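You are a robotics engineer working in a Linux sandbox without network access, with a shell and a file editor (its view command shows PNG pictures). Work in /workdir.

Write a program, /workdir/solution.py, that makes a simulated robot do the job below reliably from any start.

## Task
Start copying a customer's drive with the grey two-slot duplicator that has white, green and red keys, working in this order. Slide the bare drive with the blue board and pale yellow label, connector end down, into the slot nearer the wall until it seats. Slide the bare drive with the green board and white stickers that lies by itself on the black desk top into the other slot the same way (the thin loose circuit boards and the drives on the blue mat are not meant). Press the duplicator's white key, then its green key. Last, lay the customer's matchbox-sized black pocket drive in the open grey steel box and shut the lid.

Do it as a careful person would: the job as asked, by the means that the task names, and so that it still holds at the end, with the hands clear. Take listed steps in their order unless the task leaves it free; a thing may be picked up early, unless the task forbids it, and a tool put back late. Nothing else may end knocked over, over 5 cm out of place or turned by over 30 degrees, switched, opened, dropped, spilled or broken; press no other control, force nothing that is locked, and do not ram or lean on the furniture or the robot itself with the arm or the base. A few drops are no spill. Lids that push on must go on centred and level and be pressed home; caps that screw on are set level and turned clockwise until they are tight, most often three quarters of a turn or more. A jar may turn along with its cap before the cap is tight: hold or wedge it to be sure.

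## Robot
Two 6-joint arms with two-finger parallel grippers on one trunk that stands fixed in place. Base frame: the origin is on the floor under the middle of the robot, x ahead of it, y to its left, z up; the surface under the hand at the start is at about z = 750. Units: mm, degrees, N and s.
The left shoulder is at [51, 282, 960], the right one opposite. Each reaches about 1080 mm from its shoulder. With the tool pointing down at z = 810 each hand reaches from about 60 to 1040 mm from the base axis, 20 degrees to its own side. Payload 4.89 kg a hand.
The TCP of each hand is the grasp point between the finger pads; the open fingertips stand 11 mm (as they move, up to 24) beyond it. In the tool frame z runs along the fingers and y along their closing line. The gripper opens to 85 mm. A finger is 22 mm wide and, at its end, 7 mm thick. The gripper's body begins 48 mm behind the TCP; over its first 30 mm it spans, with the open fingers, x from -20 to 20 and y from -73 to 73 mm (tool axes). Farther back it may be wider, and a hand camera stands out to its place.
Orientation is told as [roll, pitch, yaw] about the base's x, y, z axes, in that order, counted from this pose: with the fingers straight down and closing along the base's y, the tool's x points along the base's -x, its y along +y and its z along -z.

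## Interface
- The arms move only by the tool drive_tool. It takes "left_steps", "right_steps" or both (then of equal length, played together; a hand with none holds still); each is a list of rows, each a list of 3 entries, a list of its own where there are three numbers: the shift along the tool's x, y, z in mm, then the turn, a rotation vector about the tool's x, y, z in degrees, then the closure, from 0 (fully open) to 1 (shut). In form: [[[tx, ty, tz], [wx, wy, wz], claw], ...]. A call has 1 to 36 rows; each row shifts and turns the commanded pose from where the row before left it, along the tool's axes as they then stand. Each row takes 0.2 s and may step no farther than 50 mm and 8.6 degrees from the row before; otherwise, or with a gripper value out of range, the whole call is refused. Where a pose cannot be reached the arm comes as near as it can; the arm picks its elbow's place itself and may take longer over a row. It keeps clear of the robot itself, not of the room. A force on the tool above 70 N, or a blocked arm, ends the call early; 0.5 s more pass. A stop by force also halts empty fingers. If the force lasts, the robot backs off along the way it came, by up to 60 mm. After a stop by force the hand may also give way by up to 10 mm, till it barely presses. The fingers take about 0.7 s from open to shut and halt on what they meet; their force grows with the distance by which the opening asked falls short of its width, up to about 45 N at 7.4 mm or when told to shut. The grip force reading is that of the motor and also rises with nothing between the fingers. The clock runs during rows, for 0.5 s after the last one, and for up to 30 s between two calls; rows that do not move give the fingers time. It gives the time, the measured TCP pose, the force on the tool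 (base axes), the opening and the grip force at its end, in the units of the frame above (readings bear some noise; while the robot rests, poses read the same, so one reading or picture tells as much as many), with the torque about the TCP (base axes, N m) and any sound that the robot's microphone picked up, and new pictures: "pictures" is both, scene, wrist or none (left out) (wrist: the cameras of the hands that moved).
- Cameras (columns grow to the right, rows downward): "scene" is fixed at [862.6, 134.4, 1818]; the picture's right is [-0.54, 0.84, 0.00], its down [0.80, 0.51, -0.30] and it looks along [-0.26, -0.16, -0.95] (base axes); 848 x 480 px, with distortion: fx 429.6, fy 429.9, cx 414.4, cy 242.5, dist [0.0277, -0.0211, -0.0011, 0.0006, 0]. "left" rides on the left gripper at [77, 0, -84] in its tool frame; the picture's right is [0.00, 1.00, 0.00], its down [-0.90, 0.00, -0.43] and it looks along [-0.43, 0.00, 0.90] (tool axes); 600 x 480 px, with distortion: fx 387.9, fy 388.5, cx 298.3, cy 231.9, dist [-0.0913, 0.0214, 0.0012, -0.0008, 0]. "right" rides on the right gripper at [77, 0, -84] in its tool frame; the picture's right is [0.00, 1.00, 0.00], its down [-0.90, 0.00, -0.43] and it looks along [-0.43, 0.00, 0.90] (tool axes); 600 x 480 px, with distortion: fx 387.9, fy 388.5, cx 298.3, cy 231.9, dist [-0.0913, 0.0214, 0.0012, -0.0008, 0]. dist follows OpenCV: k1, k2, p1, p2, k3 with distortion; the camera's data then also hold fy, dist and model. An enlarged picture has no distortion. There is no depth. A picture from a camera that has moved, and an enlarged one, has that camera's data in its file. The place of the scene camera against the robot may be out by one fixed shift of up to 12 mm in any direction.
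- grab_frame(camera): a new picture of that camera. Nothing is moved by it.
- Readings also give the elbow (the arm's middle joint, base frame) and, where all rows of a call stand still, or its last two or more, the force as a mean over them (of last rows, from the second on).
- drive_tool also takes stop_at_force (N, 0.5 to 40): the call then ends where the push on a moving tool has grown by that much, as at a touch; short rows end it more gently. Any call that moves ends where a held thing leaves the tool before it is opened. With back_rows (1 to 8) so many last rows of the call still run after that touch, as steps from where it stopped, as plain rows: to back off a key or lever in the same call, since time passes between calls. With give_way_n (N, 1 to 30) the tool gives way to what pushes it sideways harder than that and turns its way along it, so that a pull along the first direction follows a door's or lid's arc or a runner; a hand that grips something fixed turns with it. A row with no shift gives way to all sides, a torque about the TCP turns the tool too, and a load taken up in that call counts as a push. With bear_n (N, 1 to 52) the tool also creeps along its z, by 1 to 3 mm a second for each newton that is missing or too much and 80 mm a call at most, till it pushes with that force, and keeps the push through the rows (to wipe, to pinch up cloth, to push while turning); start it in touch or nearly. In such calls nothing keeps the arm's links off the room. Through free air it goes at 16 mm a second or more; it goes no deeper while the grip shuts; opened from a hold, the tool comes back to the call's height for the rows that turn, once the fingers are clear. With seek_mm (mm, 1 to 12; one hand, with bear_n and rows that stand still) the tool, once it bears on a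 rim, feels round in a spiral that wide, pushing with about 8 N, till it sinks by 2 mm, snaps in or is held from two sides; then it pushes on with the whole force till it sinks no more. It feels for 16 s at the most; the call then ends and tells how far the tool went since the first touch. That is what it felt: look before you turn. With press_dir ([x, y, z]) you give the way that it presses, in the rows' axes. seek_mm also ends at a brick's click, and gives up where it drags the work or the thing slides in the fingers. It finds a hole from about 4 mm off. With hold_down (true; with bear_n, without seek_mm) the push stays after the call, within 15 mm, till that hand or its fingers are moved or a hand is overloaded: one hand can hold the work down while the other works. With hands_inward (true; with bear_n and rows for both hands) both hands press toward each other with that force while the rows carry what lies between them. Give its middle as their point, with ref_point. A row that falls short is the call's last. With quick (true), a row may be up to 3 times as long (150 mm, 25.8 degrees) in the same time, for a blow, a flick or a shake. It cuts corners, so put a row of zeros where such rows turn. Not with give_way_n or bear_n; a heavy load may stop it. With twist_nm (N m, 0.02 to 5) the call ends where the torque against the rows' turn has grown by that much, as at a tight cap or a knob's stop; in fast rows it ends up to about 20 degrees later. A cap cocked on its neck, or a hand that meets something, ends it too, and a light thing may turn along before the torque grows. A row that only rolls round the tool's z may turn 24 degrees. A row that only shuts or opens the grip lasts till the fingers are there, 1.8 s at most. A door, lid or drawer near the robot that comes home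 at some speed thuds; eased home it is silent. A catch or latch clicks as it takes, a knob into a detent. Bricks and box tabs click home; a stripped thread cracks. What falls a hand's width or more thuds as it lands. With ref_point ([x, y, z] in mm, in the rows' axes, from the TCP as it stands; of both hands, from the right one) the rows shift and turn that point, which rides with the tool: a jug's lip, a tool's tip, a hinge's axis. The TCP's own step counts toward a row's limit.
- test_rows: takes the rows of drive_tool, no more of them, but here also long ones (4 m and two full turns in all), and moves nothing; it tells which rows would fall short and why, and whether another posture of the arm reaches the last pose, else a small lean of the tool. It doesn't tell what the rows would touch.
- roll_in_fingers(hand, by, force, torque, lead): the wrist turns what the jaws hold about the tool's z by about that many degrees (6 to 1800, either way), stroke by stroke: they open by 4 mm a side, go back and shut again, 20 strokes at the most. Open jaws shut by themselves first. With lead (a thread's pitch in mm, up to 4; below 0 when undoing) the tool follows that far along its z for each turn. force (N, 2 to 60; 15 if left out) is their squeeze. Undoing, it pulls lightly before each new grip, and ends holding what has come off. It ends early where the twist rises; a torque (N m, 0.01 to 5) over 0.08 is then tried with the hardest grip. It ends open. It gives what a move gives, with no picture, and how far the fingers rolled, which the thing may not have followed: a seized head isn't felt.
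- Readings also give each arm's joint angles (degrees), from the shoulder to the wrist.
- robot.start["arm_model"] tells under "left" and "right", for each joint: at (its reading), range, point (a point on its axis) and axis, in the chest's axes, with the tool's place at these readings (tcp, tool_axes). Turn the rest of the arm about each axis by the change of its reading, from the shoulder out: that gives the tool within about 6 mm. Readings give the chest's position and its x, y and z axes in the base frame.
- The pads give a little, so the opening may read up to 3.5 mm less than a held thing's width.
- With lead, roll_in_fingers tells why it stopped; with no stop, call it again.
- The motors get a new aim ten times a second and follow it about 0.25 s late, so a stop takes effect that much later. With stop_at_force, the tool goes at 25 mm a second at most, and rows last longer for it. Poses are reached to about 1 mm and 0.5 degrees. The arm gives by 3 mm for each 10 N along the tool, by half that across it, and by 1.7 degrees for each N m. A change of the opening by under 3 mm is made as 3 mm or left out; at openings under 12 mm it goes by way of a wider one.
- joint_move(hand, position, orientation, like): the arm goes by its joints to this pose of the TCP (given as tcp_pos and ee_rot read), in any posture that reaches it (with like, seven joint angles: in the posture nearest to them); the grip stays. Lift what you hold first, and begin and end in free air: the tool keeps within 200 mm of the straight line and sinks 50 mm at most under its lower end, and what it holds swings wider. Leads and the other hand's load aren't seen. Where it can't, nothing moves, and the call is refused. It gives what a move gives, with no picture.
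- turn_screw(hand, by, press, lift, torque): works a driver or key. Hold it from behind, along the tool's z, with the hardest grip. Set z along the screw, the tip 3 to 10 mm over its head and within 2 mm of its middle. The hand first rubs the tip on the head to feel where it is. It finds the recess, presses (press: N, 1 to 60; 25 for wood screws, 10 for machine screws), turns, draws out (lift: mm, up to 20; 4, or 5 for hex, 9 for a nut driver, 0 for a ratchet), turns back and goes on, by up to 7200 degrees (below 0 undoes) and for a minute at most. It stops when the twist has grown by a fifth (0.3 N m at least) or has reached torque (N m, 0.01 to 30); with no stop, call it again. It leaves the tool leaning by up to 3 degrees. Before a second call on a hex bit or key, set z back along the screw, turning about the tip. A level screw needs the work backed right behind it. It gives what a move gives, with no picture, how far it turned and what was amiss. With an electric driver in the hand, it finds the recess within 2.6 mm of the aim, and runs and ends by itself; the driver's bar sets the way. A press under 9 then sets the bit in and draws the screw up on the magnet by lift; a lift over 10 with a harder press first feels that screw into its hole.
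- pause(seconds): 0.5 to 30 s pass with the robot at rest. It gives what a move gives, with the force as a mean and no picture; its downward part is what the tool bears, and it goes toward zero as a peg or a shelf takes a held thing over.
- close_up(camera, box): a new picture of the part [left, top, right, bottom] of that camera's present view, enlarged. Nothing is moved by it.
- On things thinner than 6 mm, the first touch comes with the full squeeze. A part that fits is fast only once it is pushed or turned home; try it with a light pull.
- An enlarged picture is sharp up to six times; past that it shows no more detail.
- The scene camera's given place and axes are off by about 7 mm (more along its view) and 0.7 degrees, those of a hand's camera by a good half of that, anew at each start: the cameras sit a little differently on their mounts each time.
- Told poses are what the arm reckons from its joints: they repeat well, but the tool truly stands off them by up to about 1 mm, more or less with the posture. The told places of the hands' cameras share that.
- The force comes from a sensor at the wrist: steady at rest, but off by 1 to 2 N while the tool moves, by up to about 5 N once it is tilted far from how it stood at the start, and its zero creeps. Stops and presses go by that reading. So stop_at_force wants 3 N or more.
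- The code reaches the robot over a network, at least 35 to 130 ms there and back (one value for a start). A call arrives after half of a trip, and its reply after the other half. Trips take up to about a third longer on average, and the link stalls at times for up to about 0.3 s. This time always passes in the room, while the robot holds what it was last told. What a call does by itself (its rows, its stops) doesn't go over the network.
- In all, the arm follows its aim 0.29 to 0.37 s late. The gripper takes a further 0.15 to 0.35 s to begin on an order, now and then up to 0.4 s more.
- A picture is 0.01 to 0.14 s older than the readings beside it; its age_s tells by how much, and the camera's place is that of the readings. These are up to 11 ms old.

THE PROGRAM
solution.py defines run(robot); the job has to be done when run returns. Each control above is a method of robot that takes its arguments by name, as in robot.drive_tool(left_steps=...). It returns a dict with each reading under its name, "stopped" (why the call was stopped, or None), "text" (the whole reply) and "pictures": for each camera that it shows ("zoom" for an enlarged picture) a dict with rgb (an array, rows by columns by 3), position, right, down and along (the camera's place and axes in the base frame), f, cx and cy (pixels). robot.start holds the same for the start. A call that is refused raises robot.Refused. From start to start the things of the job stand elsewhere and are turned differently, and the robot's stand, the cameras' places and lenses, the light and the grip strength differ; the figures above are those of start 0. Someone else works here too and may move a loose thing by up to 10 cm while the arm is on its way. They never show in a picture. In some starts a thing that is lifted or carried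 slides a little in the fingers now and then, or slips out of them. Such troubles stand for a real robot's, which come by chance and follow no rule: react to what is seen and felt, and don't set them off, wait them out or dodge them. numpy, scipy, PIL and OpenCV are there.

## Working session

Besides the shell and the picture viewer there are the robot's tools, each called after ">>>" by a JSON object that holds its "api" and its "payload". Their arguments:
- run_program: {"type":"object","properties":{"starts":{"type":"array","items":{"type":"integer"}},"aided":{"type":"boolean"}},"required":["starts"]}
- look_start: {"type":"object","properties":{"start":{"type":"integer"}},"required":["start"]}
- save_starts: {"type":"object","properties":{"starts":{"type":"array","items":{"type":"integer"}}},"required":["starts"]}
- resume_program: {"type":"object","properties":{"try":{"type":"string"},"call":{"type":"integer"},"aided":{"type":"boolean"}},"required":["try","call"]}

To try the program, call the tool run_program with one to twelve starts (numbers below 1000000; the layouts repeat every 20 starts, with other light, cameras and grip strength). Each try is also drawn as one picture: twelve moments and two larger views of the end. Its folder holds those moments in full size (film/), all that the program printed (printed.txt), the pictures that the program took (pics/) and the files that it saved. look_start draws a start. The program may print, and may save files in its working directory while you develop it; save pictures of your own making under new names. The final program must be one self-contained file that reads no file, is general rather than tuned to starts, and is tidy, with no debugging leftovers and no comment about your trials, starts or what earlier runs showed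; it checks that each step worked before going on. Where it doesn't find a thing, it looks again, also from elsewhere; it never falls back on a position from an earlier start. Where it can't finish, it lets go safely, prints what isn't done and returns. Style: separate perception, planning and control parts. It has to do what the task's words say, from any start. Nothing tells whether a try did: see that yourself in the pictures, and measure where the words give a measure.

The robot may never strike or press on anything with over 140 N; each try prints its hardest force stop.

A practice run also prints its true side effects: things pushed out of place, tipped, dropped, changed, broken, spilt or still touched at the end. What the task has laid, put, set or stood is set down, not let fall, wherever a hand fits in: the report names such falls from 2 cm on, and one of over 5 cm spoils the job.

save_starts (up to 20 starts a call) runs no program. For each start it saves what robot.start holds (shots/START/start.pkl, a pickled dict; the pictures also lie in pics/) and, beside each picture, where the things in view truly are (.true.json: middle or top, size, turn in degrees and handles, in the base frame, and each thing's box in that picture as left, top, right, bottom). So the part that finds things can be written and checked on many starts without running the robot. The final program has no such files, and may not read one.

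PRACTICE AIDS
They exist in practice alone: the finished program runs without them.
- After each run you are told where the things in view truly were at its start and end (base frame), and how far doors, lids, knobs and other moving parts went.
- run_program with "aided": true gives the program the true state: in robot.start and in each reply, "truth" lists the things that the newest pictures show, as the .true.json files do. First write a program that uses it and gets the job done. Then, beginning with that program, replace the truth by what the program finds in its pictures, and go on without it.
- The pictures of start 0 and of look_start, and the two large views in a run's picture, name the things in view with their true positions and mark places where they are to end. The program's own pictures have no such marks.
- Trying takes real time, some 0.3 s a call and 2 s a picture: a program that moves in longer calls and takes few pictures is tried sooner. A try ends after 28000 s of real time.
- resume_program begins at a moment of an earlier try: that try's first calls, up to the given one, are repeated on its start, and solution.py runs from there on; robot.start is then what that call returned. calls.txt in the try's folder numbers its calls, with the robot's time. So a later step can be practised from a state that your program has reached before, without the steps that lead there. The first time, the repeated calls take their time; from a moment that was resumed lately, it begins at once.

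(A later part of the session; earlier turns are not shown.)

>>> {"api": "run_program", "payload": {"starts": [400,401,402,403,404,405,406,407,408,409,410,412], "aided": true}}

```text
start 400: the program ran to its end; ended at 436 s after 240 calls; force stops 0; side effects: none; picture: runs/041_start400/film.png
truly, at the start (base frame, mm): old customer drive middle [850.0, 50.0, 755.0], turned 90.0 degrees; duplicator's source bay top [1048.0, 50.0, 772.0], turned -90.0 degrees; new blank drive middle [690.0, 90.0, 755.0], turned 90.0 degrees; duplicator's target bay top [1014.0, 50.0, 772.0], turned -90.0 degrees; duplicator power key middle [985.0, 94.0, 809.0], slid to -0.0 (shut 0.0, open 2.0); duplicator clone key middle [985.0, 50.0, 809.0], slid to -0.0 (shut 0.0, open 2.0); small pocket drive middle [854.0, -140.0, 755.0], turned -90.0 degrees; steel drive box top [420.0, -107.0, 753.0], turned 176.0 degrees; steel box lid middle [414.0, -195.0, 854.0], turned to 110.0 degrees (shut 0.0, open 110.0); monitor power button middle [807.0, 411.0, 971.0], slid to -0.0 (shut 0.0, open 1.0); mouse menu button middle [625.0, 422.0, 787.0], slid to -0.0 (shut 0.0, open 1.0); mouse wheel middle [627.0, 434.0, 783.0], turned to 0.0 degrees (shut 0.0, open 360.0); mouse main button middle [624.0, 446.0, 787.0], slid to -0.0 (shut 0.0, open 1.0); black wireless mouse middle [599.0, 432.0, 772.0], turned -86.0 degrees; black adapter plug middle [545.0, 244.0, 754.0], turned -160.0 degrees; free grey cable end middle [677.0, 245.0, 753.0], turned 172.0 degrees
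truly, at the end (base frame, mm): old customer drive middle [1047.0, 50.0, 822.0], turned -90.0 degrees; duplicator's source bay top [1048.0, 50.0, 772.0], turned -90.0 degrees; new blank drive middle [1014.0, 51.0, 822.0], turned -89.0 degrees; duplicator's target bay top [1014.0, 50.0, 772.0], turned -90.0 degrees; duplicator power key middle [985.0, 94.0, 809.0], slid to -0.0 (shut 0.0, open 2.0); duplicator clone key middle [985.0, 50.0, 809.0], slid to -0.0 (shut 0.0, open 2.0); steel drive box top [420.0, -107.0, 753.0], turned 176.0 degrees; steel box lid middle [420.0, -97.0, 786.0], turned to -0.0 degrees (shut 0.0, open 110.0); kitchen scale tare button middle [533.0, -399.0, 769.0], slid to -0.0 (shut 0.0, open 2.0); mouse main button middle [624.0, 446.0, 787.0], slid to -0.0 (shut 0.0, open 1.0); mouse menu button middle [625.0, 422.0, 787.0], slid to -0.0 (shut 0.0, open 1.0); keyboard right arrow key middle [564.0, 528.0, 771.0], slid to -0.0 (shut 0.0, open 3.0); black wireless mouse middle [599.0, 432.0, 772.0], turned -86.0 degrees; keyboard down arrow key middle [564.0, 547.0, 771.0], slid to -0.0 (shut 0.0, open 3.0); keyboard page down key middle [583.0, 528.0, 772.0], slid to -0.0 (shut 0.0, open 3.0); keyboard up arrow key middle [583.0, 547.0, 772.0], slid to -0.0 (shut 0.0, open 3.0)
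truly, parts that move: duplicator power key slides from 0 (shut) to 2 (open) mm: -0 at the start, -0 to 1.7 on the way, -0 at the end; duplicator clone key slides from 0 (shut) to 2 (open) mm: -0 at the start, -0 to 1.6 on the way, -0 at the end; steel box lid turns from 0 (shut) to 110 (open) degrees: 110 at the start, -0 to 110 on the way, -0 at the end; monitor power button slides from 0 (shut) to 1 (open) mm: -0 at the start, -0 to -0 on the way, -0 at the end; mouse menu button slides from 0 (shut) to 1 (open) mm: -0 at the start, -0 to -0 on the way, -0 at the end; mouse wheel turns from 0 (shut) to 360 (open) degrees: 0 at the start, 0 to 0 on the way, 0 at the end; mouse main button slides from 0 (shut) to 1 (open) mm: -0 at the start, -0 to -0 on the way, -0 at the end; box lock screw turns from 0 (shut) to 90 (open) degrees: -0 at the start, -0 to -0 on the way, 0 at the end
Setback while trying to seat the blue drive in the far slot: the blue drive is not to be seen where it was
All steps are done.

start 401: the program ran to its end; ended at 393 s after 226 calls; force stops 0; side effects: none; picture: runs/041_start401/film.png
truly, at the start (base frame, mm): old customer drive middle [850.0, 50.0, 755.0], turned 90.0 degrees; duplicator's source bay top [1048.0, 50.0, 772.0], turned -90.0 degrees; new blank drive middle [690.0, 90.0, 755.0], turned 90.0 degrees; duplicator's target bay top [1014.0, 50.0, 772.0], turned -90.0 degrees; duplicator power key middle [985.0, 94.0, 809.0], slid to -0.0 (shut 0.0, open 2.0); duplicator clone key middle [985.0, 50.0, 809.0], slid to -0.0 (shut 0.0, open 2.0); small pocket drive middle [854.0, -140.0, 755.0], turned -90.0 degrees; steel drive box top [386.0, -103.0, 753.0], turned -50.0 degrees; steel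 box lid middle [453.0, -45.0, 854.0], turned to 110.0 degrees (shut 0.0, open 110.0); box lock screw middle [466.0, -40.0, 898.0], turned to -0.0 degrees (shut 0.0, open 90.0); folded blue wiping cloth middle [590.0, -135.0, 753.0], its own corners [[503.0, -71.0, 751.0], [503.0, -78.0, 753.0], [507.0, -76.0, 754.0], [511.0, -73.0, 756.0]], 27% lying open; black adapter plug middle [545.0, 244.0, 754.0], turned -160.0 degrees; marker pen middle [525.0, 90.0, 759.0], turned -84.0 degrees; black rubber bumper middle [620.0, 180.0, 753.0], turned -60.0 degrees; black rubber bumper middle [632.0, 158.0, 753.0], turned 10.0 degrees; steel drive box middle [381.0, -107.0, 767.0], turned -50.0 degrees
truly, at the end (base frame, mm): old customer drive middle [1047.0, 49.0, 822.0], turned -90.0 degrees; duplicator's source bay top [1048.0, 50.0, 772.0], turned -90.0 degrees; new blank drive middle [1013.0, 49.0, 822.0], turned -90.0 degrees; duplicator's target bay top [1014.0, 50.0, 772.0], turned -90.0 degrees; duplicator power key middle [985.0, 94.0, 809.0], slid to -0.0 (shut 0.0, open 2.0); duplicator clone key middle [985.0, 50.0, 809.0], slid to -0.0 (shut 0.0, open 2.0); small pocket drive middle [385.0, -108.0, 757.0], turned -90.0 degrees; steel drive box top [386.0, -103.0, 753.0], turned -49.0 degrees; steel box lid middle [378.0, -109.0, 786.0], turned to -0.0 degrees (shut 0.0, open 110.0); kitchen scale tare button middle [533.0, -399.0, 769.0], slid to -0.0 (shut 0.0, open 2.0); mouse main button middle [624.0, 446.0, 787.0], slid to -0.0 (shut 0.0, open 1.0); mouse menu button middle [625.0, 422.0, 787.0], slid to -0.0 (shut 0.0, open 1.0); black wireless mouse middle [599.0, 432.0, 772.0], turned -86.0 degrees; kitchen scale middle [625.0, -355.0, 759.0],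 turned -97.0 degrees; black adapter plug middle [545.0, 244.0, 754.0], turned -160.0 degrees; box lock screw middle [347.0, -142.0, 783.0], turned to 0.0 degrees (shut 0.0, open 90.0)
truly, parts that move: duplicator power key slides from 0 (shut) to 2 (open) mm: -0 at the start, -0 to 1.8 on the way, -0 at the end; duplicator clone key slides from 0 (shut) to 2 (open) mm: -0 at the start, -0 to 1.7 on the way, -0 at the end; steel box lid turns from 0 (shut) to 110 (open) degrees: 110 at the start, -0 to 110 on the way, -0 at the end; box lock screw turns from 0 (shut) to 90 (open) degrees: -0 at the start, -0 to -0 on the way, 0 at the end; kitchen scale tare button slides from 0 (shut) to 2 (open) mm: -0 at the start, -0 to -0 on the way, -0 at the end; mouse menu button slides from 0 (shut) to 1 (open) mm: -0 at the start, -0 to -0 on the way, -0 at the end; mouse main button slides from 0 (shut) to 1 (open) mm: -0 at the start, -0 to -0 on the way, -0 at the end; keyboard right arrow key slides from 0 (shut) to 3 (open) mm: -0 at the start, -0 to -0 on the way, -0 at the end
All steps are done.

start 402: the program ran to its end; ended at 403 s after 223 calls; force stops 0; side effects: none; picture: runs/041_start402/film.png
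truly, at the start (base frame, mm): old customer drive middle [850.0, 50.0, 755.0], turned 90.0 degrees; duplicator's source bay top [1048.0, 50.0, 772.0], turned -90.0 degrees; new blank drive middle [690.0, 90.0, 755.0], turned 90.0 degrees; duplicator's target bay top [1014.0, 50.0, 772.0], turned -90.0 degrees; duplicator power key middle [985.0, 94.0, 809.0], slid to -0.0 (shut 0.0, open 2.0); duplicator clone key middle [985.0, 50.0, 809.0], slid to -0.0 (shut 0.0, open 2.0); small pocket drive middle [854.0, -140.0, 755.0], turned -90.0 degrees; steel drive box top [387.0, -123.0, 753.0], turned -19.0 degrees; steel box lid middle [416.0, -40.0, 854.0], turned to 110.0 degrees (shut 0.0, open 110.0); box lock screw middle [425.0, -29.0, 898.0], turned to -0.0 degrees (shut 0.0, open 90.0); black adapter plug middle [545.0, 244.0, 754.0], turned -160.0 degrees; kitchen scale tare button middle [533.0, -399.0, 769.0], slid to -0.0 (shut 0.0, open 2.0); black rubber bumper middle [620.0, 180.0, 753.0], turned -60.0 degrees; marker pen middle [525.0, 90.0, 759.0], turned -84.0 degrees; folded blue wiping cloth middle [590.0, -135.0, 753.0], its own corners [[503.0, -71.0, 751.0], [503.0, -78.0, 753.0], [507.0, -76.0, 754.0], [511.0, -73.0, 756.0]], 27% lying open; kitchen scale middle [625.0, -355.0, 759.0], turned -97.0 degrees
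truly, at the end (base frame, mm): old customer drive middle [1048.0, 50.0, 822.0], turned -90.0 degrees; duplicator's source bay top [1048.0, 50.0, 772.0], turned -90.0 degrees; new blank drive middle [1013.0, 50.0, 822.0], turned -90.0 degrees; duplicator's target bay top [1014.0, 50.0, 772.0], turned -90.0 degrees; duplicator power key middle [985.0, 94.0, 809.0], slid to -0.0 (shut 0.0, open 2.0); duplicator clone key middle [985.0, 50.0, 809.0], slid to -0.0 (shut 0.0, open 2.0); steel drive box top [387.0, -123.0, 753.0], turned -19.0 degrees; steel box lid middle [384.0, -132.0, 786.0], turned to -0.0 degrees (shut 0.0, open 110.0); kitchen scale tare button middle [533.0, -399.0, 769.0], slid to -0.0 (shut 0.0, open 2.0); mouse main button middle [624.0, 446.0, 787.0], slid to -0.0 (shut 0.0, open 1.0); mouse menu button middle [625.0, 422.0, 787.0], slid to -0.0 (shut 0.0, open 1.0); keyboard right arrow key middle [564.0, 528.0, 771.0], slid to -0.0 (shut 0.0, open 3.0); black wireless mouse middle [599.0, 432.0, 772.0], turned -86.0 degrees; keyboard down arrow key middle [564.0, 547.0, 771.0], slid to -0.0 (shut 0.0, open 3.0); keyboard page down key middle [583.0, 528.0, 772.0], slid to -0.0 (shut 0.0, open 3.0); keyboard up arrow key middle [583.0, 547.0, 772.0], slid to -0.0 (shut 0.0, open 3.0)
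truly, parts that move: duplicator power key slides from 0 (shut) to 2 (open) mm: -0 at the start, -0 to 1.8 on the way, -0 at the end; duplicator clone key slides from 0 (shut) to 2 (open) mm: -0 at the start, -0 to 1.8 on the way, -0 at the end; steel box lid turns from 0 (shut) to 110 (open) degrees: 110 at the start, -0 to 110 on the way, -0 at the end; box lock screw turns from 0 (shut) to 90 (open) degrees: -0 at the start, -0 to -0 on the way, 0 at the end; kitchen scale tare button slides from 0 (shut) to 2 (open) mm: -0 at the start, -0 to -0 on the way, -0 at the end; mouse main button slides from 0 (shut) to 1 (open) mm: -0 at the start, -0 to -0 on the way, -0 at the end; mouse menu button slides from 0 (shut) to 1 (open) mm: -0 at the start, -0 to -0 on the way, -0 at the end; keyboard right arrow key slides from 0 (shut) to 3 (open) mm: -0 at the start, -0 to -0 on the way, -0 at the end
All steps are done.

start 403: the program ran to its end; ended at 446 s after 246 calls; force stops 0; side effects: none; picture: runs/041_start403/film.png
truly, at the start (base frame, mm): old customer drive middle [850.0, 50.0, 755.0], turned 90.0 degrees; duplicator's source bay top [1048.0, 50.0, 772.0], turned -90.0 degrees; new blank drive middle [690.0, 90.0, 755.0], turned 90.0 degrees; duplicator's target bay top [1014.0, 50.0, 772.0], turned -90.0 degrees; duplicator power key middle [985.0, 94.0, 809.0], slid to -0.0 (shut 0.0, open 2.0); duplicator clone key middle [985.0, 50.0, 809.0], slid to -0.0 (shut 0.0, open 2.0); small pocket drive middle [854.0, -140.0, 755.0], turned -90.0 degrees; steel drive box top [355.0, -33.0, 753.0], turned -78.0 degrees; steel box lid middle [441.0, -14.0, 854.0], turned to 110.0 degrees (shut 0.0, open 110.0); box lock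 screw middle [455.0, -16.0, 898.0], turned to -0.0 degrees (shut 0.0, open 90.0); folded blue wiping cloth middle [590.0, -135.0, 753.0], its own corners [[503.0, -71.0, 751.0], [503.0, -78.0, 753.0], [507.0, -76.0, 754.0], [511.0, -73.0, 756.0]], 27% lying open; kitchen scale middle [625.0, -355.0, 759.0], turned -97.0 degrees; white screw pot middle [750.0, -235.0, 770.0], turned -90.0 degrees; kitchen scale tare button middle [533.0, -399.0, 769.0], slid to -0.0 (shut 0.0, open 2.0); black adapter plug middle [545.0, 244.0, 754.0], turned -160.0 degrees; marker pen middle [525.0, 90.0, 759.0], turned -84.0 degrees
truly, at the end (base frame, mm): old customer drive middle [1047.0, 50.0, 822.0], turned -90.0 degrees; duplicator's source bay top [1048.0, 50.0, 772.0], turned -90.0 degrees; new blank drive middle [1014.0, 51.0, 822.0], turned -89.0 degrees; duplicator's target bay top [1014.0, 50.0, 772.0], turned -90.0 degrees; duplicator power key middle [985.0, 94.0, 809.0], slid to -0.0 (shut 0.0, open 2.0); duplicator clone key middle [985.0, 50.0, 809.0], slid to -0.0 (shut 0.0, open 2.0); steel drive box top [356.0, -33.0, 753.0], turned -78.0 degrees; steel box lid middle [346.0, -35.0, 786.0], turned to -0.0 degrees (shut 0.0, open 110.0); kitchen scale tare button middle [533.0, -399.0, 769.0], slid to -0.0 (shut 0.0, open 2.0); mouse main button middle [624.0, 446.0, 787.0], slid to -0.0 (shut 0.0, open 1.0); mouse menu button middle [625.0, 422.0, 787.0], slid to -0.0 (shut 0.0, open 1.0); keyboard right arrow key middle [564.0, 528.0, 771.0], slid to -0.0 (shut 0.0, open 3.0); black wireless mouse middle [599.0, 432.0, 772.0], turned -86.0 degrees; keyboard down arrow key middle [564.0, 547.0, 771.0], slid to -0.0 (shut 0.0, open 3.0); keyboard page down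 key middle [583.0, 528.0, 772.0], slid to -0.0 (shut 0.0, open 3.0); keyboard up arrow key middle [583.0, 547.0, 772.0], slid to -0.0 (shut 0.0, open 3.0)
truly, parts that move: duplicator power key slides from 0 (shut) to 2 (open) mm: -0 at the start, -0 to 1.7 on the way, -0 at the end; duplicator clone key slides from 0 (shut) to 2 (open) mm: -0 at the start, -0 to 1.7 on the way, -0 at the end; steel box lid turns from 0 (shut) to 110 (open) degrees: 110 at the start, -0 to 110 on the way, -0 at the end; box lock screw turns from 0 (shut) to 90 (open) degrees: -0 at the start, -0 to -0 on the way, 0 at the end; kitchen scale tare button slides from 0 (shut) to 2 (open) mm: -0 at the start, -0 to -0 on the way, -0 at the end; mouse main button slides from 0 (shut) to 1 (open) mm: -0 at the start, -0 to -0 on the way, -0 at the end; mouse menu button slides from 0 (shut) to 1 (open) mm: -0 at the start, -0 to -0 on the way, -0 at the end; keyboard right arrow key slides from 0 (shut) to 3 (open) mm: -0 at the start, -0 to -0 on the way, -0 at the end
All steps are done.

start 404: the program ran to its end; ended at 417 s after 235 calls; force stops 0; side effects: none; picture: runs/041_start404/film.png
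truly, at the start (base frame, mm): old customer drive middle [850.0, 50.0, 755.0], turned 90.0 degrees; duplicator's source bay top [1048.0, 50.0, 772.0], turned -90.0 degrees; new blank drive middle [690.0, 90.0, 755.0], turned 90.0 degrees; duplicator's target bay top [1014.0, 50.0, 772.0], turned -90.0 degrees; duplicator power key middle [985.0, 94.0, 809.0], slid to -0.0 (shut 0.0, open 2.0); duplicator clone key middle [985.0, 50.0, 809.0], slid to -0.0 (shut 0.0, open 2.0); small pocket drive middle [854.0, -140.0, 755.0], turned -90.0 degrees; steel drive box top [365.0, -128.0, 753.0], turned -113.0 degrees; steel box lid middle [447.0, -162.0, 854.0], turned to 110.0 degrees (shut 0.0, open 110.0); box lock screw middle [457.0, -171.0, 898.0], turned to -0.0 degrees (shut 0.0, open 90.0); free grey cable end middle [677.0, 245.0, 753.0], turned 172.0 degrees; black adapter plug middle [545.0, 244.0, 754.0], turned -160.0 degrees; black rubber bumper middle [620.0, 180.0, 753.0], turned -60.0 degrees; mouse menu button middle [625.0, 422.0, 787.0], slid to -0.0 (shut 0.0, open 1.0); black rubber bumper middle [632.0, 158.0, 753.0], turned 10.0 degrees; second grey cable end middle [712.0, 245.0, 753.0], turned -170.0 degrees
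truly, at the end (base frame, mm): old customer drive middle [1047.0, 50.0, 822.0], turned -90.0 degrees; duplicator's source bay top [1048.0, 50.0, 772.0], turned -90.0 degrees; new blank drive middle [1013.0, 50.0, 822.0], turned -90.0 degrees; duplicator's target bay top [1014.0, 50.0, 772.0], turned -90.0 degrees; duplicator power key middle [985.0, 94.0, 809.0], slid to -0.0 (shut 0.0, open 2.0); duplicator clone key middle [985.0, 50.0, 809.0], slid to -0.0 (shut 0.0, open 2.0); small pocket drive middle [363.0, -126.0, 757.0], turned -90.0 degrees; steel drive box top [366.0, -128.0, 753.0], turned -113.0 degrees; steel box lid middle [356.0, -124.0, 786.0], turned to -0.0 degrees (shut 0.0, open 110.0); kitchen scale tare button middle [533.0, -399.0, 769.0], slid to -0.0 (shut 0.0, open 2.0); mouse menu button middle [625.0, 422.0, 787.0], slid to -0.0 (shut 0.0, open 1.0); mouse main button middle [624.0, 446.0, 787.0], slid to -0.0 (shut 0.0, open 1.0); keyboard right arrow key middle [564.0, 528.0, 771.0], slid to -0.0 (shut 0.0, open 3.0); black wireless mouse middle [599.0, 432.0, 772.0], turned -86.0 degrees; keyboard down arrow key middle [564.0, 547.0, 771.0], slid to -0.0 (shut 0.0, open 3.0); keyboard page down key middle [583.0, 528.0, 772.0], slid to -0.0 (shut 0.0, open 3.0)
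truly, parts that move: duplicator power key slides from 0 (shut) to 2 (open) mm: -0 at the start, -0 to 1.7 on the way, -0 at the end; duplicator clone key slides from 0 (shut) to 2 (open) mm: -0 at the start, -0 to 1.7 on the way, -0 at the end; steel box lid turns from 0 (shut) to 110 (open) degrees: 110 at the start, -0 to 110 on the way, -0 at the end; box lock screw turns from 0 (shut) to 90 (open) degrees: -0 at the start, -0 to -0 on the way, 0 at the end; mouse menu button slides from 0 (shut) to 1 (open) mm: -0 at the start, -0 to -0 on the way, -0 at the end; mouse wheel turns from 0 (shut) to 360 (open) degrees: 0 at the start, 0 to 0 on the way, 0 at the end; kitchen scale tare button slides from 0 (shut) to 2 (open) mm: -0 at the start, -0 to -0 on the way, -0 at the end; mouse main button slides from 0 (shut) to 1 (open) mm: -0 at the start, -0 to -0 on the way, -0 at the end
Setback while trying to seat the blue drive in the far slot: the blue drive is not to be seen where it was
All steps are done.

start 405: the program ran to its end; ended at 396 s after 216 calls; force stops 0; side effects: none; picture: runs/041_start405/film.png
truly, at the start (base frame, mm): old customer drive middle [850.0, 50.0, 755.0], turned 90.0 degrees; duplicator's source bay top [1048.0, 50.0, 772.0], turned -90.0 degrees; new blank drive middle [690.0, 90.0, 755.0], turned 90.0 degrees; duplicator's target bay top [1014.0, 50.0, 772.0], turned -90.0 degrees; duplicator power key middle [985.0, 94.0, 809.0], slid to -0.0 (shut 0.0, open 2.0); duplicator clone key middle [985.0, 50.0, 809.0], slid to -0.0 (shut 0.0, open 2.0); small pocket drive middle [854.0, -140.0, 755.0], turned -90.0 degrees; steel drive box top [427.0, -138.0, 753.0], turned -79.0 degrees;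 steel box lid middle [513.0, -120.0, 854.0], turned to 110.0 degrees (shut 0.0, open 110.0); box lock screw middle [527.0, -122.0, 898.0], turned to -0.0 degrees (shut 0.0, open 90.0); kitchen scale middle [625.0, -355.0, 759.0], turned -97.0 degrees; free grey cable end middle [677.0, 245.0, 753.0], turned 172.0 degrees; second grey cable end middle [712.0, 245.0, 753.0], turned -170.0 degrees; black rubber bumper middle [620.0, 180.0, 753.0], turned -60.0 degrees; mouse menu button middle [625.0, 422.0, 787.0], slid to -0.0 (shut 0.0, open 1.0); white screw pot middle [750.0, -235.0, 770.0], turned -90.0 degrees
truly, at the end (base frame, mm): old customer drive middle [1047.0, 50.0, 822.0], turned -90.0 degrees; duplicator's source bay top [1048.0, 50.0, 772.0], turned -90.0 degrees; new blank drive middle [1014.0, 50.0, 822.0], turned -90.0 degrees; duplicator's target bay top [1014.0, 50.0, 772.0], turned -90.0 degrees; duplicator power key middle [985.0, 94.0, 809.0], slid to -0.0 (shut 0.0, open 2.0); duplicator clone key middle [985.0, 50.0, 809.0], slid to -0.0 (shut 0.0, open 2.0); steel drive box top [428.0, -137.0, 753.0], turned -79.0 degrees; steel box lid middle [417.0, -140.0, 786.0], turned to -0.0 degrees (shut 0.0, open 110.0); kitchen scale tare button middle [533.0, -399.0, 769.0], slid to -0.0 (shut 0.0, open 2.0); mouse main button middle [624.0, 446.0, 787.0], slid to -0.0 (shut 0.0, open 1.0); mouse menu button middle [625.0, 422.0, 787.0], slid to -0.0 (shut 0.0, open 1.0); keyboard right arrow key middle [564.0, 528.0, 771.0], slid to -0.0 (shut 0.0, open 3.0); black wireless mouse middle [599.0, 432.0, 772.0], turned -86.0 degrees; keyboard down arrow key middle [564.0, 547.0, 771.0], slid to -0.0 (shut 0.0, open 3.0); keyboard page down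 key middle [583.0, 528.0, 772.0], slid to -0.0 (shut 0.0, open 3.0); keyboard up arrow key middle [583.0, 547.0, 772.0], slid to -0.0 (shut 0.0, open 3.0)
truly, parts that move: duplicator power key slides from 0 (shut) to 2 (open) mm: -0 at the start, -0 to 1.8 on the way, -0 at the end; duplicator clone key slides from 0 (shut) to 2 (open) mm: -0 at the start, -0 to 1.8 on the way, -0 at the end; steel box lid turns from 0 (shut) to 110 (open) degrees: 110 at the start, -0 to 110 on the way, -0 at the end; box lock screw turns from 0 (shut) to 90 (open) degrees: -0 at the start, -0 to -0 on the way, 0 at the end; mouse menu button slides from 0 (shut) to 1 (open) mm: -0 at the start, -0 to -0 on the way, -0 at the end; kitchen scale tare button slides from 0 (shut) to 2 (open) mm: -0 at the start, -0 to -0 on the way, -0 at the end; mouse main button slides from 0 (shut) to 1 (open) mm: -0 at the start, -0 to -0 on the way, -0 at the end; keyboard right arrow key slides from 0 (shut) to 3 (open) mm: -0 at the start, -0 to -0 on the way, -0 at the end
All steps are done.

start 406: the program ran to its end; ended at 408 s after 234 calls; force stops 0; side effects: none; picture: runs/041_start406/film.png
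truly, at the start (base frame, mm): old customer drive middle [850.0, 50.0, 755.0], turned 90.0 degrees; duplicator's source bay top [1048.0, 50.0, 772.0], turned -90.0 degrees; new blank drive middle [690.0, 90.0, 755.0], turned 90.0 degrees; duplicator's target bay top [1014.0, 50.0, 772.0], turned -90.0 degrees; duplicator power key middle [985.0, 94.0, 809.0], slid to -0.0 (shut 0.0, open 2.0); duplicator clone key middle [985.0, 50.0, 809.0], slid to -0.0 (shut 0.0, open 2.0); small pocket drive middle [854.0, -140.0, 755.0], turned -90.0 degrees; steel drive box top [396.0, -124.0, 753.0], turned -36.0 degrees; steel box lid middle [449.0, -53.0, 854.0], turned to 110.0 degrees (shut 0.0, open 110.0); kitchen scale middle [625.0, -355.0, 759.0], turned -97.0 degrees; kitchen scale tare button middle [533.0, -399.0, 769.0], slid to -0.0 (shut 0.0, open 2.0); black rubber bumper middle [620.0, 180.0, 753.0], turned -60.0 degrees; black adapter plug middle [545.0, 244.0, 754.0], turned -160.0 degrees; white screw pot middle [750.0, -235.0, 770.0], turned -90.0 degrees; black rubber bumper middle [632.0, 158.0, 753.0], turned 10.0 degrees; rubber stamp middle [810.0, -415.0, 788.0], turned -85.0 degrees
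truly, at the end (base frame, mm): old customer drive middle [1047.0, 50.0, 822.0], turned -90.0 degrees; new blank drive middle [1014.0, 50.0, 822.0], turned -90.0 degrees; duplicator power key middle [985.0, 94.0, 809.0], slid to -0.0 (shut 0.0, open 2.0); duplicator clone key middle [985.0, 50.0, 809.0], slid to -0.0 (shut 0.0, open 2.0); steel drive box top [396.0, -124.0, 753.0], turned -36.0 degrees; steel box lid middle [390.0, -133.0, 786.0], turned to -0.0 degrees (shut 0.0, open 110.0); kitchen scale tare button middle [533.0, -399.0, 769.0], slid to -0.0 (shut 0.0, open 2.0); mouse menu button middle [625.0, 422.0, 787.0], slid to -0.0 (shut 0.0, open 1.0); mouse main button middle [624.0, 446.0, 787.0], slid to -0.0 (shut 0.0, open 1.0); keyboard right arrow key middle [564.0, 529.0, 771.0], slid to -0.0 (shut 0.0, open 3.0); black wireless mouse middle [599.0, 432.0, 772.0], turned -86.0 degrees; keyboard down arrow key middle [564.0, 548.0, 771.0], slid to -0.0 (shut 0.0, open 3.0); keyboard page down key middle [583.0, 528.0, 772.0], slid to -0.0 (shut 0.0, open 3.0); keyboard up arrow key middle [583.0, 547.0, 772.0], slid to -0.0 (shut 0.0, open 3.0); keyboard left arrow key middle [564.0, 567.0, 771.0], slid to -0.0 (shut 0.0, open 3.0); keyboard page up key middle [602.0, 528.0, 774.0], slid to -0.0 (shut 0.0, open 3.0)
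truly, parts that move: duplicator power key slides from 0 (shut) to 2 (open) mm: -0 at the start, -0 to 1.8 on the way, -0 at the end; duplicator clone key slides from 0 (shut) to 2 (open) mm: -0 at the start, -0 to 1.6 on the way, -0 at the end; steel box lid turns from 0 (shut) to 110 (open) degrees: 110 at the start, -0 to 110 on the way, -0 at the end; kitchen scale tare button slides from 0 (shut) to 2 (open) mm: -0 at the start, -0 to -0 on the way, -0 at the end; mouse main button slides from 0 (shut) to 1 (open) mm: -0 at the start, -0 to -0 on the way, -0 at the end; mouse menu button slides from 0 (shut) to 1 (open) mm: -0 at the start, -0 to -0 on the way, -0 at the end; keyboard right arrow key slides from 0 (shut) to 3 (open) mm: -0 at the start, -0 to -0 on the way, -0 at the end; mouse wheel turns from 0 (shut) to 360 (open) degrees: 0 at the start, 0 to 0 on the way, 0 at the end
All steps are done.

start 407: the program ran to its end; ended at 383 s after 213 calls; force stops 0; side effects: none; picture: runs/041_start407/film.png
truly, at the start (base frame, mm): old customer drive middle [850.0, 50.0, 755.0], turned 90.0 degrees; duplicator's source bay top [1009.0, 50.0, 772.0], turned -93.0 degrees; new blank drive middle [690.0, 90.0, 755.0], turned 90.0 degrees; duplicator's target bay top [975.0, 52.0, 772.0], turned -93.0 degrees; duplicator power key middle [948.0, 98.0, 809.0], slid to -0.0 (shut 0.0, open 2.0); duplicator clone key middle [946.0, 54.0, 809.0], slid to -0.0 (shut 0.0, open 2.0); small pocket drive middle [854.0, -140.0, 755.0], turned -90.0 degrees; steel drive box top [356.0, -58.0, 753.0], turned -155.0 degrees; steel box lid middle [394.0, -138.0, 854.0], turned to 110.0 degrees (shut 0.0, open 110.0); monitor power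 button middle [807.0, 411.0, 971.0], slid to -0.0 (shut 0.0, open 1.0); box lock screw middle [395.0, -152.0, 898.0], turned to -0.0 degrees (shut 0.0, open 90.0); mouse menu button middle [625.0, 422.0, 787.0], slid to -0.0 (shut 0.0, open 1.0); mouse wheel middle [627.0, 434.0, 783.0], turned to 0.0 degrees (shut 0.0, open 360.0); mouse main button middle [624.0, 446.0, 787.0], slid to -0.0 (shut 0.0, open 1.0); free grey cable end middle [677.0, 245.0, 753.0], turned 172.0 degrees; black wireless mouse middle [599.0, 432.0, 772.0], turned -86.0 degrees
truly, at the end (base frame, mm): old customer drive middle [1011.0, 50.0, 822.0], turned -93.0 degrees; duplicator's source bay top [1009.0, 50.0, 772.0], turned -93.0 degrees; new blank drive middle [974.0, 53.0, 822.0], turned -93.0 degrees; duplicator's target bay top [975.0, 52.0, 772.0], turned -93.0 degrees; duplicator power key middle [948.0, 98.0, 809.0], slid to -0.0 (shut 0.0, open 2.0); duplicator clone key middle [946.0, 54.0, 809.0], slid to -0.0 (shut 0.0, open 2.0); steel drive box top [356.0, -59.0, 753.0], turned -155.0 degrees; steel box lid middle [352.0, -49.0, 786.0], turned to -0.0 degrees (shut 0.0, open 110.0); kitchen scale tare button middle [533.0, -399.0, 769.0], slid to -0.0 (shut 0.0, open 2.0); mouse main button middle [624.0, 446.0, 787.0], slid to -0.0 (shut 0.0, open 1.0); mouse menu button middle [625.0, 422.0, 787.0], slid to -0.0 (shut 0.0, open 1.0); keyboard right arrow key middle [564.0, 528.0, 771.0], slid to -0.0 (shut 0.0, open 3.0); black wireless mouse middle [599.0, 432.0, 772.0], turned -86.0 degrees; keyboard down arrow key middle [564.0, 547.0, 771.0], slid to -0.0 (shut 0.0, open 3.0); keyboard page down key middle [583.0, 528.0, 772.0], slid to -0.0 (shut 0.0, open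 3.0); keyboard up arrow key middle [583.0, 547.0, 772.0], slid to -0.0 (shut 0.0, open 3.0)
truly, parts that move: duplicator power key slides from 0 (shut) to 2 (open) mm: -0 at the start, -0 to 1.7 on the way, -0 at the end; duplicator clone key slides from 0 (shut) to 2 (open) mm: -0 at the start, -0 to 1.6 on the way, -0 at the end; steel box lid turns from 0 (shut) to 110 (open) degrees: 110 at the start, -0 to 110 on the way, -0 at the end; monitor power button slides from 0 (shut) to 1 (open) mm: -0 at the start, -0 to -0 on the way, -0 at the end; box lock screw turns from 0 (shut) to 90 (open) degrees: -0 at the start, -0 to -0 on the way, 0 at the end; mouse menu button slides from 0 (shut) to 1 (open) mm: -0 at the start, -0 to -0 on the way, -0 at the end; mouse wheel turns from 0 (shut) to 360 (open) degrees: 0 at the start, 0 to 0 on the way, 0 at the end; mouse main button slides from 0 (shut) to 1 (open) mm: -0 at the start, -0 to -0 on the way, -0 at the end
All steps are done.

start 408: the program ran to its end; ended at 430 s after 238 calls; force stops 0; side effects: none; picture: runs/041_start408/film.png
truly, at the start (base frame, mm): old customer drive middle [850.0, 100.0, 755.0], turned 90.0 degrees; duplicator's source bay top [1048.0, 100.0, 772.0], turned -90.0 degrees; new blank drive middle [690.0, 140.0, 755.0], turned 90.0 degrees; duplicator's target bay top [1014.0, 100.0, 772.0], turned -90.0 degrees; duplicator power key middle [985.0, 144.0, 809.0], slid to -0.0 (shut 0.0, open 2.0); duplicator clone key middle [985.0, 100.0, 809.0], slid to -0.0 (shut 0.0, open 2.0); small pocket drive middle [854.0, -90.0, 755.0], turned -90.0 degrees; steel drive box top [365.0, -55.0, 753.0], turned -73.0 degrees; steel box lid middle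 [449.0, -30.0, 854.0], turned to 110.0 degrees (shut 0.0, open 110.0); monitor power button middle [807.0, 461.0, 971.0], slid to -0.0 (shut 0.0, open 1.0); mouse menu button middle [625.0, 472.0, 787.0], slid to -0.0 (shut 0.0, open 1.0); black adapter plug middle [545.0, 294.0, 754.0], turned -160.0 degrees; mouse wheel middle [627.0, 484.0, 783.0], turned to 0.0 degrees (shut 0.0, open 360.0); mouse main button middle [624.0, 496.0, 787.0], slid to -0.0 (shut 0.0, open 1.0); free grey cable end middle [677.0, 295.0, 753.0], turned 172.0 degrees; black wireless mouse middle [599.0, 482.0, 772.0], turned -86.0 degrees
truly, at the end (base frame, mm): old customer drive middle [1048.0, 100.0, 822.0], turned -90.0 degrees; duplicator's source bay top [1048.0, 100.0, 772.0], turned -90.0 degrees; new blank drive middle [1014.0, 100.0, 822.0], turned -90.0 degrees; duplicator's target bay top [1014.0, 100.0, 772.0], turned -90.0 degrees; duplicator power key middle [985.0, 144.0, 809.0], slid to -0.0 (shut 0.0, open 2.0); duplicator clone key middle [985.0, 100.0, 809.0], slid to -0.0 (shut 0.0, open 2.0); small pocket drive middle [362.0, -55.0, 757.0], turned -90.0 degrees; steel drive box top [365.0, -55.0, 753.0], turned -74.0 degrees; steel box lid middle [355.0, -58.0, 786.0], turned to -0.0 degrees (shut 0.0, open 110.0); kitchen scale tare button middle [533.0, -349.0, 769.0], slid to -0.0 (shut 0.0, open 2.0); mouse menu button middle [625.0, 472.0, 787.0], slid to -0.0 (shut 0.0, open 1.0); mouse main button middle [624.0, 496.0, 787.0], slid to -0.0 (shut 0.0, open 1.0); black wireless mouse middle [599.0, 482.0, 772.0], turned -86.0 degrees; black adapter plug middle [545.0, 294.0, 754.0], turned -160.0 degrees; keyboard right arrow key middle [564.0, 578.0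, 771.0], slid to -0.0 (shut 0.0, open 3.0); kitchen scale middle [625.0, -305.0, 759.0], turned -97.0 degrees
truly, parts that move: duplicator power key slides from 0 (shut) to 2 (open) mm: -0 at the start, -0 to 1.7 on the way, -0 at the end; duplicator clone key slides from 0 (shut) to 2 (open) mm: -0 at the start, -0 to 1.7 on the way, -0 at the end; steel box lid turns from 0 (shut) to 110 (open) degrees: 110 at the start, -0 to 110 on the way, -0 at the end; monitor power button slides from 0 (shut) to 1 (open) mm: -0 at the start, -0 to -0 on the way, -0 at the end; mouse menu button slides from 0 (shut) to 1 (open) mm: -0 at the start, -0 to -0 on the way, -0 at the end; mouse wheel turns from 0 (shut) to 360 (open) degrees: 0 at the start, 0 to 0 on the way, 0 at the end; mouse main button slides from 0 (shut) to 1 (open) mm: -0 at the start, -0 to -0 on the way, -0 at the end; kitchen scale tare button slides from 0 (shut) to 2 (open) mm: -0 at the start, -0 to -0 on the way, -0 at the end
Setback while trying to seat the blue drive in the far slot: the blue drive is not to be seen where it was
All steps are done.

start 409: the program ran to its end; ended at 381 s after 220 calls; force stops 0; side effects: none; picture: runs/041_start409/film.png
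truly, at the start (base frame, mm): old customer drive middle [850.0, 50.0, 755.0], turned 90.0 degrees; duplicator's source bay top [1041.0, 50.0, 772.0], turned -84.0 degrees; new blank drive middle [690.0, 90.0, 755.0], turned 90.0 degrees; duplicator's target bay top [1007.0, 46.0, 772.0], turned -84.0 degrees; duplicator power key middle [974.0, 87.0, 809.0], slid to -0.0 (shut 0.0, open 2.0); duplicator clone key middle [978.0, 43.0, 809.0], slid to -0.0 (shut 0.0, open 2.0); small pocket drive middle [854.0, -140.0, 755.0], turned -90.0 degrees; steel drive box top [388.0, 9.0, 753.0], turned -138.0 degrees; steel box lid middle [447.0, -57.0, 854.0], turned to 110.0 degrees (shut 0.0, open 110.0); box lock screw middle [452.0, -69.0, 898.0], turned to -0.0 degrees (shut 0.0, open 90.0); black adapter plug middle [545.0, 244.0, 754.0], turned -160.0 degrees; black rubber bumper middle [620.0, 180.0, 753.0], turned -60.0 degrees; mouse menu button middle [625.0, 422.0, 787.0], slid to -0.0 (shut 0.0, open 1.0); marker pen middle [525.0, 90.0, 759.0], turned -84.0 degrees; black rubber bumper middle [632.0, 158.0, 753.0], turned 10.0 degrees; mouse wheel middle [627.0, 434.0, 783.0], turned to 0.0 degrees (shut 0.0, open 360.0)
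truly, at the end (base frame, mm): old customer drive middle [1040.0, 50.0, 822.0], turned -84.0 degrees; duplicator's source bay top [1041.0, 50.0, 772.0], turned -84.0 degrees; new blank drive middle [1009.0, 46.0, 822.0], turned -84.0 degrees; duplicator's target bay top [1007.0, 46.0, 772.0], turned -84.0 degrees; duplicator power key middle [974.0, 87.0, 809.0], slid to -0.0 (shut 0.0, open 2.0); duplicator clone key middle [978.0, 43.0, 809.0], slid to -0.0 (shut 0.0, open 2.0); steel drive box top [388.0, 9.0, 753.0], turned -138.0 degrees; steel box lid middle [381.0, 16.0, 786.0], turned to -0.0 degrees (shut 0.0, open 110.0); kitchen scale tare button middle [533.0, -399.0, 769.0], slid to -0.0 (shut 0.0, open 2.0); mouse main button middle [624.0, 446.0, 787.0], slid to -0.0 (shut 0.0, open 1.0); mouse menu button middle [625.0, 422.0, 787.0], slid to -0.0 (shut 0.0, open 1.0); keyboard right arrow key middle [564.0, 528.0, 771.0], slid to -0.0 (shut 0.0, open 3.0); black wireless mouse middle [599.0, 432.0, 772.0], turned -86.0 degrees; keyboard down arrow key middle [564.0, 547.0, 771.0], slid to -0.0 (shut 0.0, open 3.0); keyboard page down key middle [583.0, 528.0, 772.0], slid to -0.0 (shut 0.0, open 3.0); keyboard up arrow key middle [583.0, 547.0, 772.0], slid to -0.0 (shut 0.0, open 3.0)
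truly, parts that move: duplicator power key slides from 0 (shut) to 2 (open) mm: -0 at the start, -0 to 1.6 on the way, -0 at the end; duplicator clone key slides from 0 (shut) to 2 (open) mm: -0 at the start, -0 to 1.6 on the way, -0 at the end; steel box lid turns from 0 (shut) to 110 (open) degrees: 110 at the start, -0 to 110 on the way, -0 at the end; box lock screw turns from 0 (shut) to 90 (open) degrees: -0 at the start, -0 to -0 on the way, 0 at the end; mouse menu button slides from 0 (shut) to 1 (open) mm: -0 at the start, -0 to -0 on the way, -0 at the end; mouse wheel turns from 0 (shut) to 360 (open) degrees: 0 at the start, 0 to 0 on the way, 0 at the end; kitchen scale tare button slides from 0 (shut) to 2 (open) mm: -0 at the start, -0 to -0 on the way, -0 at the end; mouse main button slides from 0 (shut) to 1 (open) mm: -0 at the start, -0 to -0 on the way, -0 at the end
All steps are done.

start 410: the program ran to its end; ended at 449 s after 253 calls; force stops 0; side effects: none; picture: runs/041_start410/film.png
truly, at the start (base frame, mm): old customer drive middle [850.0, 100.0, 755.0], turned 90.0 degrees; duplicator's source bay top [1048.0, 100.0, 772.0], turned -90.0 degrees; new blank drive middle [690.0, 140.0, 755.0], turned 90.0 degrees; duplicator's target bay top [1014.0, 100.0, 772.0], turned -90.0 degrees; duplicator power key middle [985.0, 144.0, 809.0], slid to -0.0 (shut 0.0, open 2.0); duplicator clone key middle [985.0, 100.0, 809.0], slid to -0.0 (shut 0.0, open 2.0); small pocket drive middle [854.0, -90.0, 755.0], turned -90.0 degrees; steel drive box top [379.0, -79.0, 753.0], turned -129.0 degrees; steel box lid middle [448.0, -135.0, 854.0], turned to 110.0 degrees (shut 0.0, open 110.0); box lock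 screw middle [455.0, -146.0, 898.0], turned to -0.0 degrees (shut 0.0, open 90.0); black adapter plug middle [545.0, 294.0, 754.0], turned -160.0 degrees; black rubber bumper middle [620.0, 230.0, 753.0], turned -60.0 degrees; mouse menu button middle [625.0, 472.0, 787.0], slid to -0.0 (shut 0.0, open 1.0); free grey cable end middle [677.0, 295.0, 753.0], turned 172.0 degrees; black rubber bumper middle [632.0, 208.0, 753.0], turned 10.0 degrees; mouse wheel middle [627.0, 484.0, 783.0], turned to 0.0 degrees (shut 0.0, open 360.0)
truly, at the end (base frame, mm): old customer drive middle [1047.0, 100.0, 822.0], turned -90.0 degrees; duplicator's source bay top [1048.0, 100.0, 772.0], turned -90.0 degrees; new blank drive middle [1014.0, 100.0, 822.0], turned -89.0 degrees; duplicator's target bay top [1014.0, 100.0, 772.0], turned -90.0 degrees; duplicator power key middle [985.0, 144.0, 809.0], slid to -0.0 (shut 0.0, open 2.0); duplicator clone key middle [985.0, 100.0, 809.0], slid to -0.0 (shut 0.0, open 2.0); steel drive box top [379.0, -79.0, 753.0], turned -129.0 degrees; steel box lid middle [371.0, -73.0, 786.0], turned to -0.0 degrees (shut 0.0, open 110.0); kitchen scale tare button middle [533.0, -349.0, 769.0], slid to -0.0 (shut 0.0, open 2.0); mouse menu button middle [625.0, 472.0, 787.0], slid to -0.0 (shut 0.0, open 1.0); mouse main button middle [624.0, 496.0, 787.0], slid to -0.0 (shut 0.0, open 1.0); black wireless mouse middle [599.0, 482.0, 772.0], turned -86.0 degrees; black adapter plug middle [545.0, 294.0, 754.0], turned -160.0 degrees; keyboard right arrow key middle [564.0, 579.0, 771.0], slid to -0.0 (shut 0.0, open 3.0); keyboard page down key middle [583.0, 578.0, 772.0], slid to -0.0 (shut 0.0, open 3.0); keyboard down arrow key middle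 [564.0, 598.0, 771.0], slid to -0.0 (shut 0.0, open 3.0)
truly, parts that move: duplicator power key slides from 0 (shut) to 2 (open) mm: -0 at the start, -0 to 1.7 on the way, -0 at the end; duplicator clone key slides from 0 (shut) to 2 (open) mm: -0 at the start, -0 to 1.9 on the way, -0 at the end; steel box lid turns from 0 (shut) to 110 (open) degrees: 110 at the start, -0 to 110 on the way, -0 at the end; box lock screw turns from 0 (shut) to 90 (open) degrees: -0 at the start, -0 to -0 on the way, 0 at the end; mouse menu button slides from 0 (shut) to 1 (open) mm: -0 at the start, -0 to -0 on the way, -0 at the end; mouse wheel turns from 0 (shut) to 360 (open) degrees: 0 at the start, 0 to 0 on the way, 0 at the end; kitchen scale tare button slides from 0 (shut) to 2 (open) mm: -0 at the start, -0 to -0 on the way, -0 at the end; mouse main button slides from 0 (shut) to 1 (open) mm: -0 at the start, -0 to -0 on the way, -0 at the end
Setback while trying to seat the green drive in the near slot: the green drive is not to be seen where it was
All steps are done.

start 412: the program ran to its end; ended at 445 s after 243 calls; force stops 0; side effects: none; picture: runs/041_start412/film.png
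truly, at the start (base frame, mm): old customer drive middle [850.0, 50.0, 755.0], turned 90.0 degrees; duplicator's source bay top [1048.0, 50.0, 772.0], turned -90.0 degrees; new blank drive middle [690.0, 90.0, 755.0], turned 90.0 degrees; duplicator's target bay top [1014.0, 50.0, 772.0], turned -90.0 degrees; duplicator power key middle [985.0, 94.0, 809.0], slid to -0.0 (shut 0.0, open 2.0); duplicator clone key middle [985.0, 50.0, 809.0], slid to -0.0 (shut 0.0, open 2.0); small pocket drive middle [854.0, -140.0, 755.0], turned -90.0 degrees; steel drive box top [379.0, -39.0, 753.0], turned -37.0 degrees; steel box lid middle [432.0, 31.0, 854.0], turned to 110.0 degrees (shut 0.0, open 110.0); box lock screw middle [443.0, 39.0, 898.0], turned to -0.0 degrees (shut 0.0, open 90.0); kitchen scale middle [625.0, -355.0, 759.0], turned -97.0 degrees; kitchen scale tare button middle [533.0, -399.0, 769.0], slid to -0.0 (shut 0.0, open 2.0); black adapter plug middle [545.0, 244.0, 754.0], turned -160.0 degrees; white screw pot middle [750.0, -235.0, 770.0], turned -90.0 degrees; black rubber bumper middle [620.0, 180.0, 753.0], turned -60.0 degrees; folded blue wiping cloth middle [590.0, -135.0, 753.0], its own corners [[503.0, -71.0, 751.0], [503.0, -78.0, 753.0], [507.0, -76.0, 754.0], [511.0, -73.0, 756.0]], 27% lying open
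truly, at the end (base frame, mm): old customer drive middle [1048.0, 49.0, 822.0], turned -90.0 degrees; duplicator's source bay top [1048.0, 50.0, 772.0], turned -90.0 degrees; new blank drive middle [1016.0, 49.0, 822.0], turned -90.0 degrees; duplicator's target bay top [1014.0, 50.0, 772.0], turned -90.0 degrees; duplicator power key middle [985.0, 94.0, 809.0], slid to -0.0 (shut 0.0, open 2.0); duplicator clone key middle [985.0, 50.0, 809.0], slid to -0.0 (shut 0.0, open 2.0); small pocket drive middle [380.0, -44.0, 757.0], turned -90.0 degrees; steel drive box top [380.0, -39.0, 753.0], turned -37.0 degrees; steel box lid middle [374.0, -47.0, 786.0], turned to -0.0 degrees (shut 0.0, open 110.0); kitchen scale tare button middle [533.0, -399.0, 769.0], slid to -0.0 (shut 0.0, open 2.0); mouse main button middle [624.0, 446.0, 787.0], slid to -0.0 (shut 0.0, open 1.0); mouse menu button middle [625.0, 422.0, 787.0], slid to -0.0 (shut 0.0, open 1.0); keyboard right arrow key middle [564.0, 528.0, 771.0], slid to -0.0 (shut 0.0, open 3.0); black wireless mouse middle [599.0, 432.0, 772.0], turned -86.0 degrees; keyboard down arrow key middle [564.0, 547.0, 771.0], slid to -0.0 (shut 0.0, open 3.0); keyboard page down key middle [583.0, 528.0, 772.0], slid to -0.0 (shut 0.0, open 3.0)
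truly, parts that move: duplicator power key slides from 0 (shut) to 2 (open) mm: -0 at the start, -0 to 1.7 on the way, -0 at the end; duplicator clone key slides from 0 (shut) to 2 (open) mm: -0 at the start, -0 to 1.9 on the way, -0 at the end; steel box lid turns from 0 (shut) to 110 (open) degrees: 110 at the start, -0 to 110 on the way, -0 at the end; box lock screw turns from 0 (shut) to 90 (open) degrees: -0 at the start, -0 to -0 on the way, 0 at the end; kitchen scale tare button slides from 0 (shut) to 2 (open) mm: -0 at the start, -0 to -0 on the way, -0 at the end; mouse menu button slides from 0 (shut) to 1 (open) mm: -0 at the start, -0 to -0 on the way, -0 at the end; mouse main button slides from 0 (shut) to 1 (open) mm: -0 at the start, -0 to -0 on the way, -0 at the end; keyboard right arrow key slides from 0 (shut) to 3 (open) mm: -0 at the start, -0 to -0 on the way, -0 at the end
All steps are done.
```

```bash
cd /workdir; ls; wc -l src/*.py; awk 'length>120' src/[a-g]*.py | head; cat build.sh; diff -r src src_v6 && echo same
```

```text
build.sh
dev
pics
runs
shots
solution.py
src
src_v1
src_v2
src_v3
src_v4
src_v5
src_v6
start0
tab.py
   84 src/a_head.py
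  101 src/b_cam.py
  306 src/c_shape.py
  177 src/d_see.py
  355 src/e_plan.py
  273 src/f_hand.py
  422 src/g_job.py
  101 src/z_dev.py
 1819 total
#!/bin/sh
cd /workdir
cat src/[a-g]_*.py > solution.py
[ "$1" = final ] || cat src/z_dev.py >> solution.py
python -c "exec(open('solution.py').read())" && rm -f log.txt && wc -l solution.py
same
```

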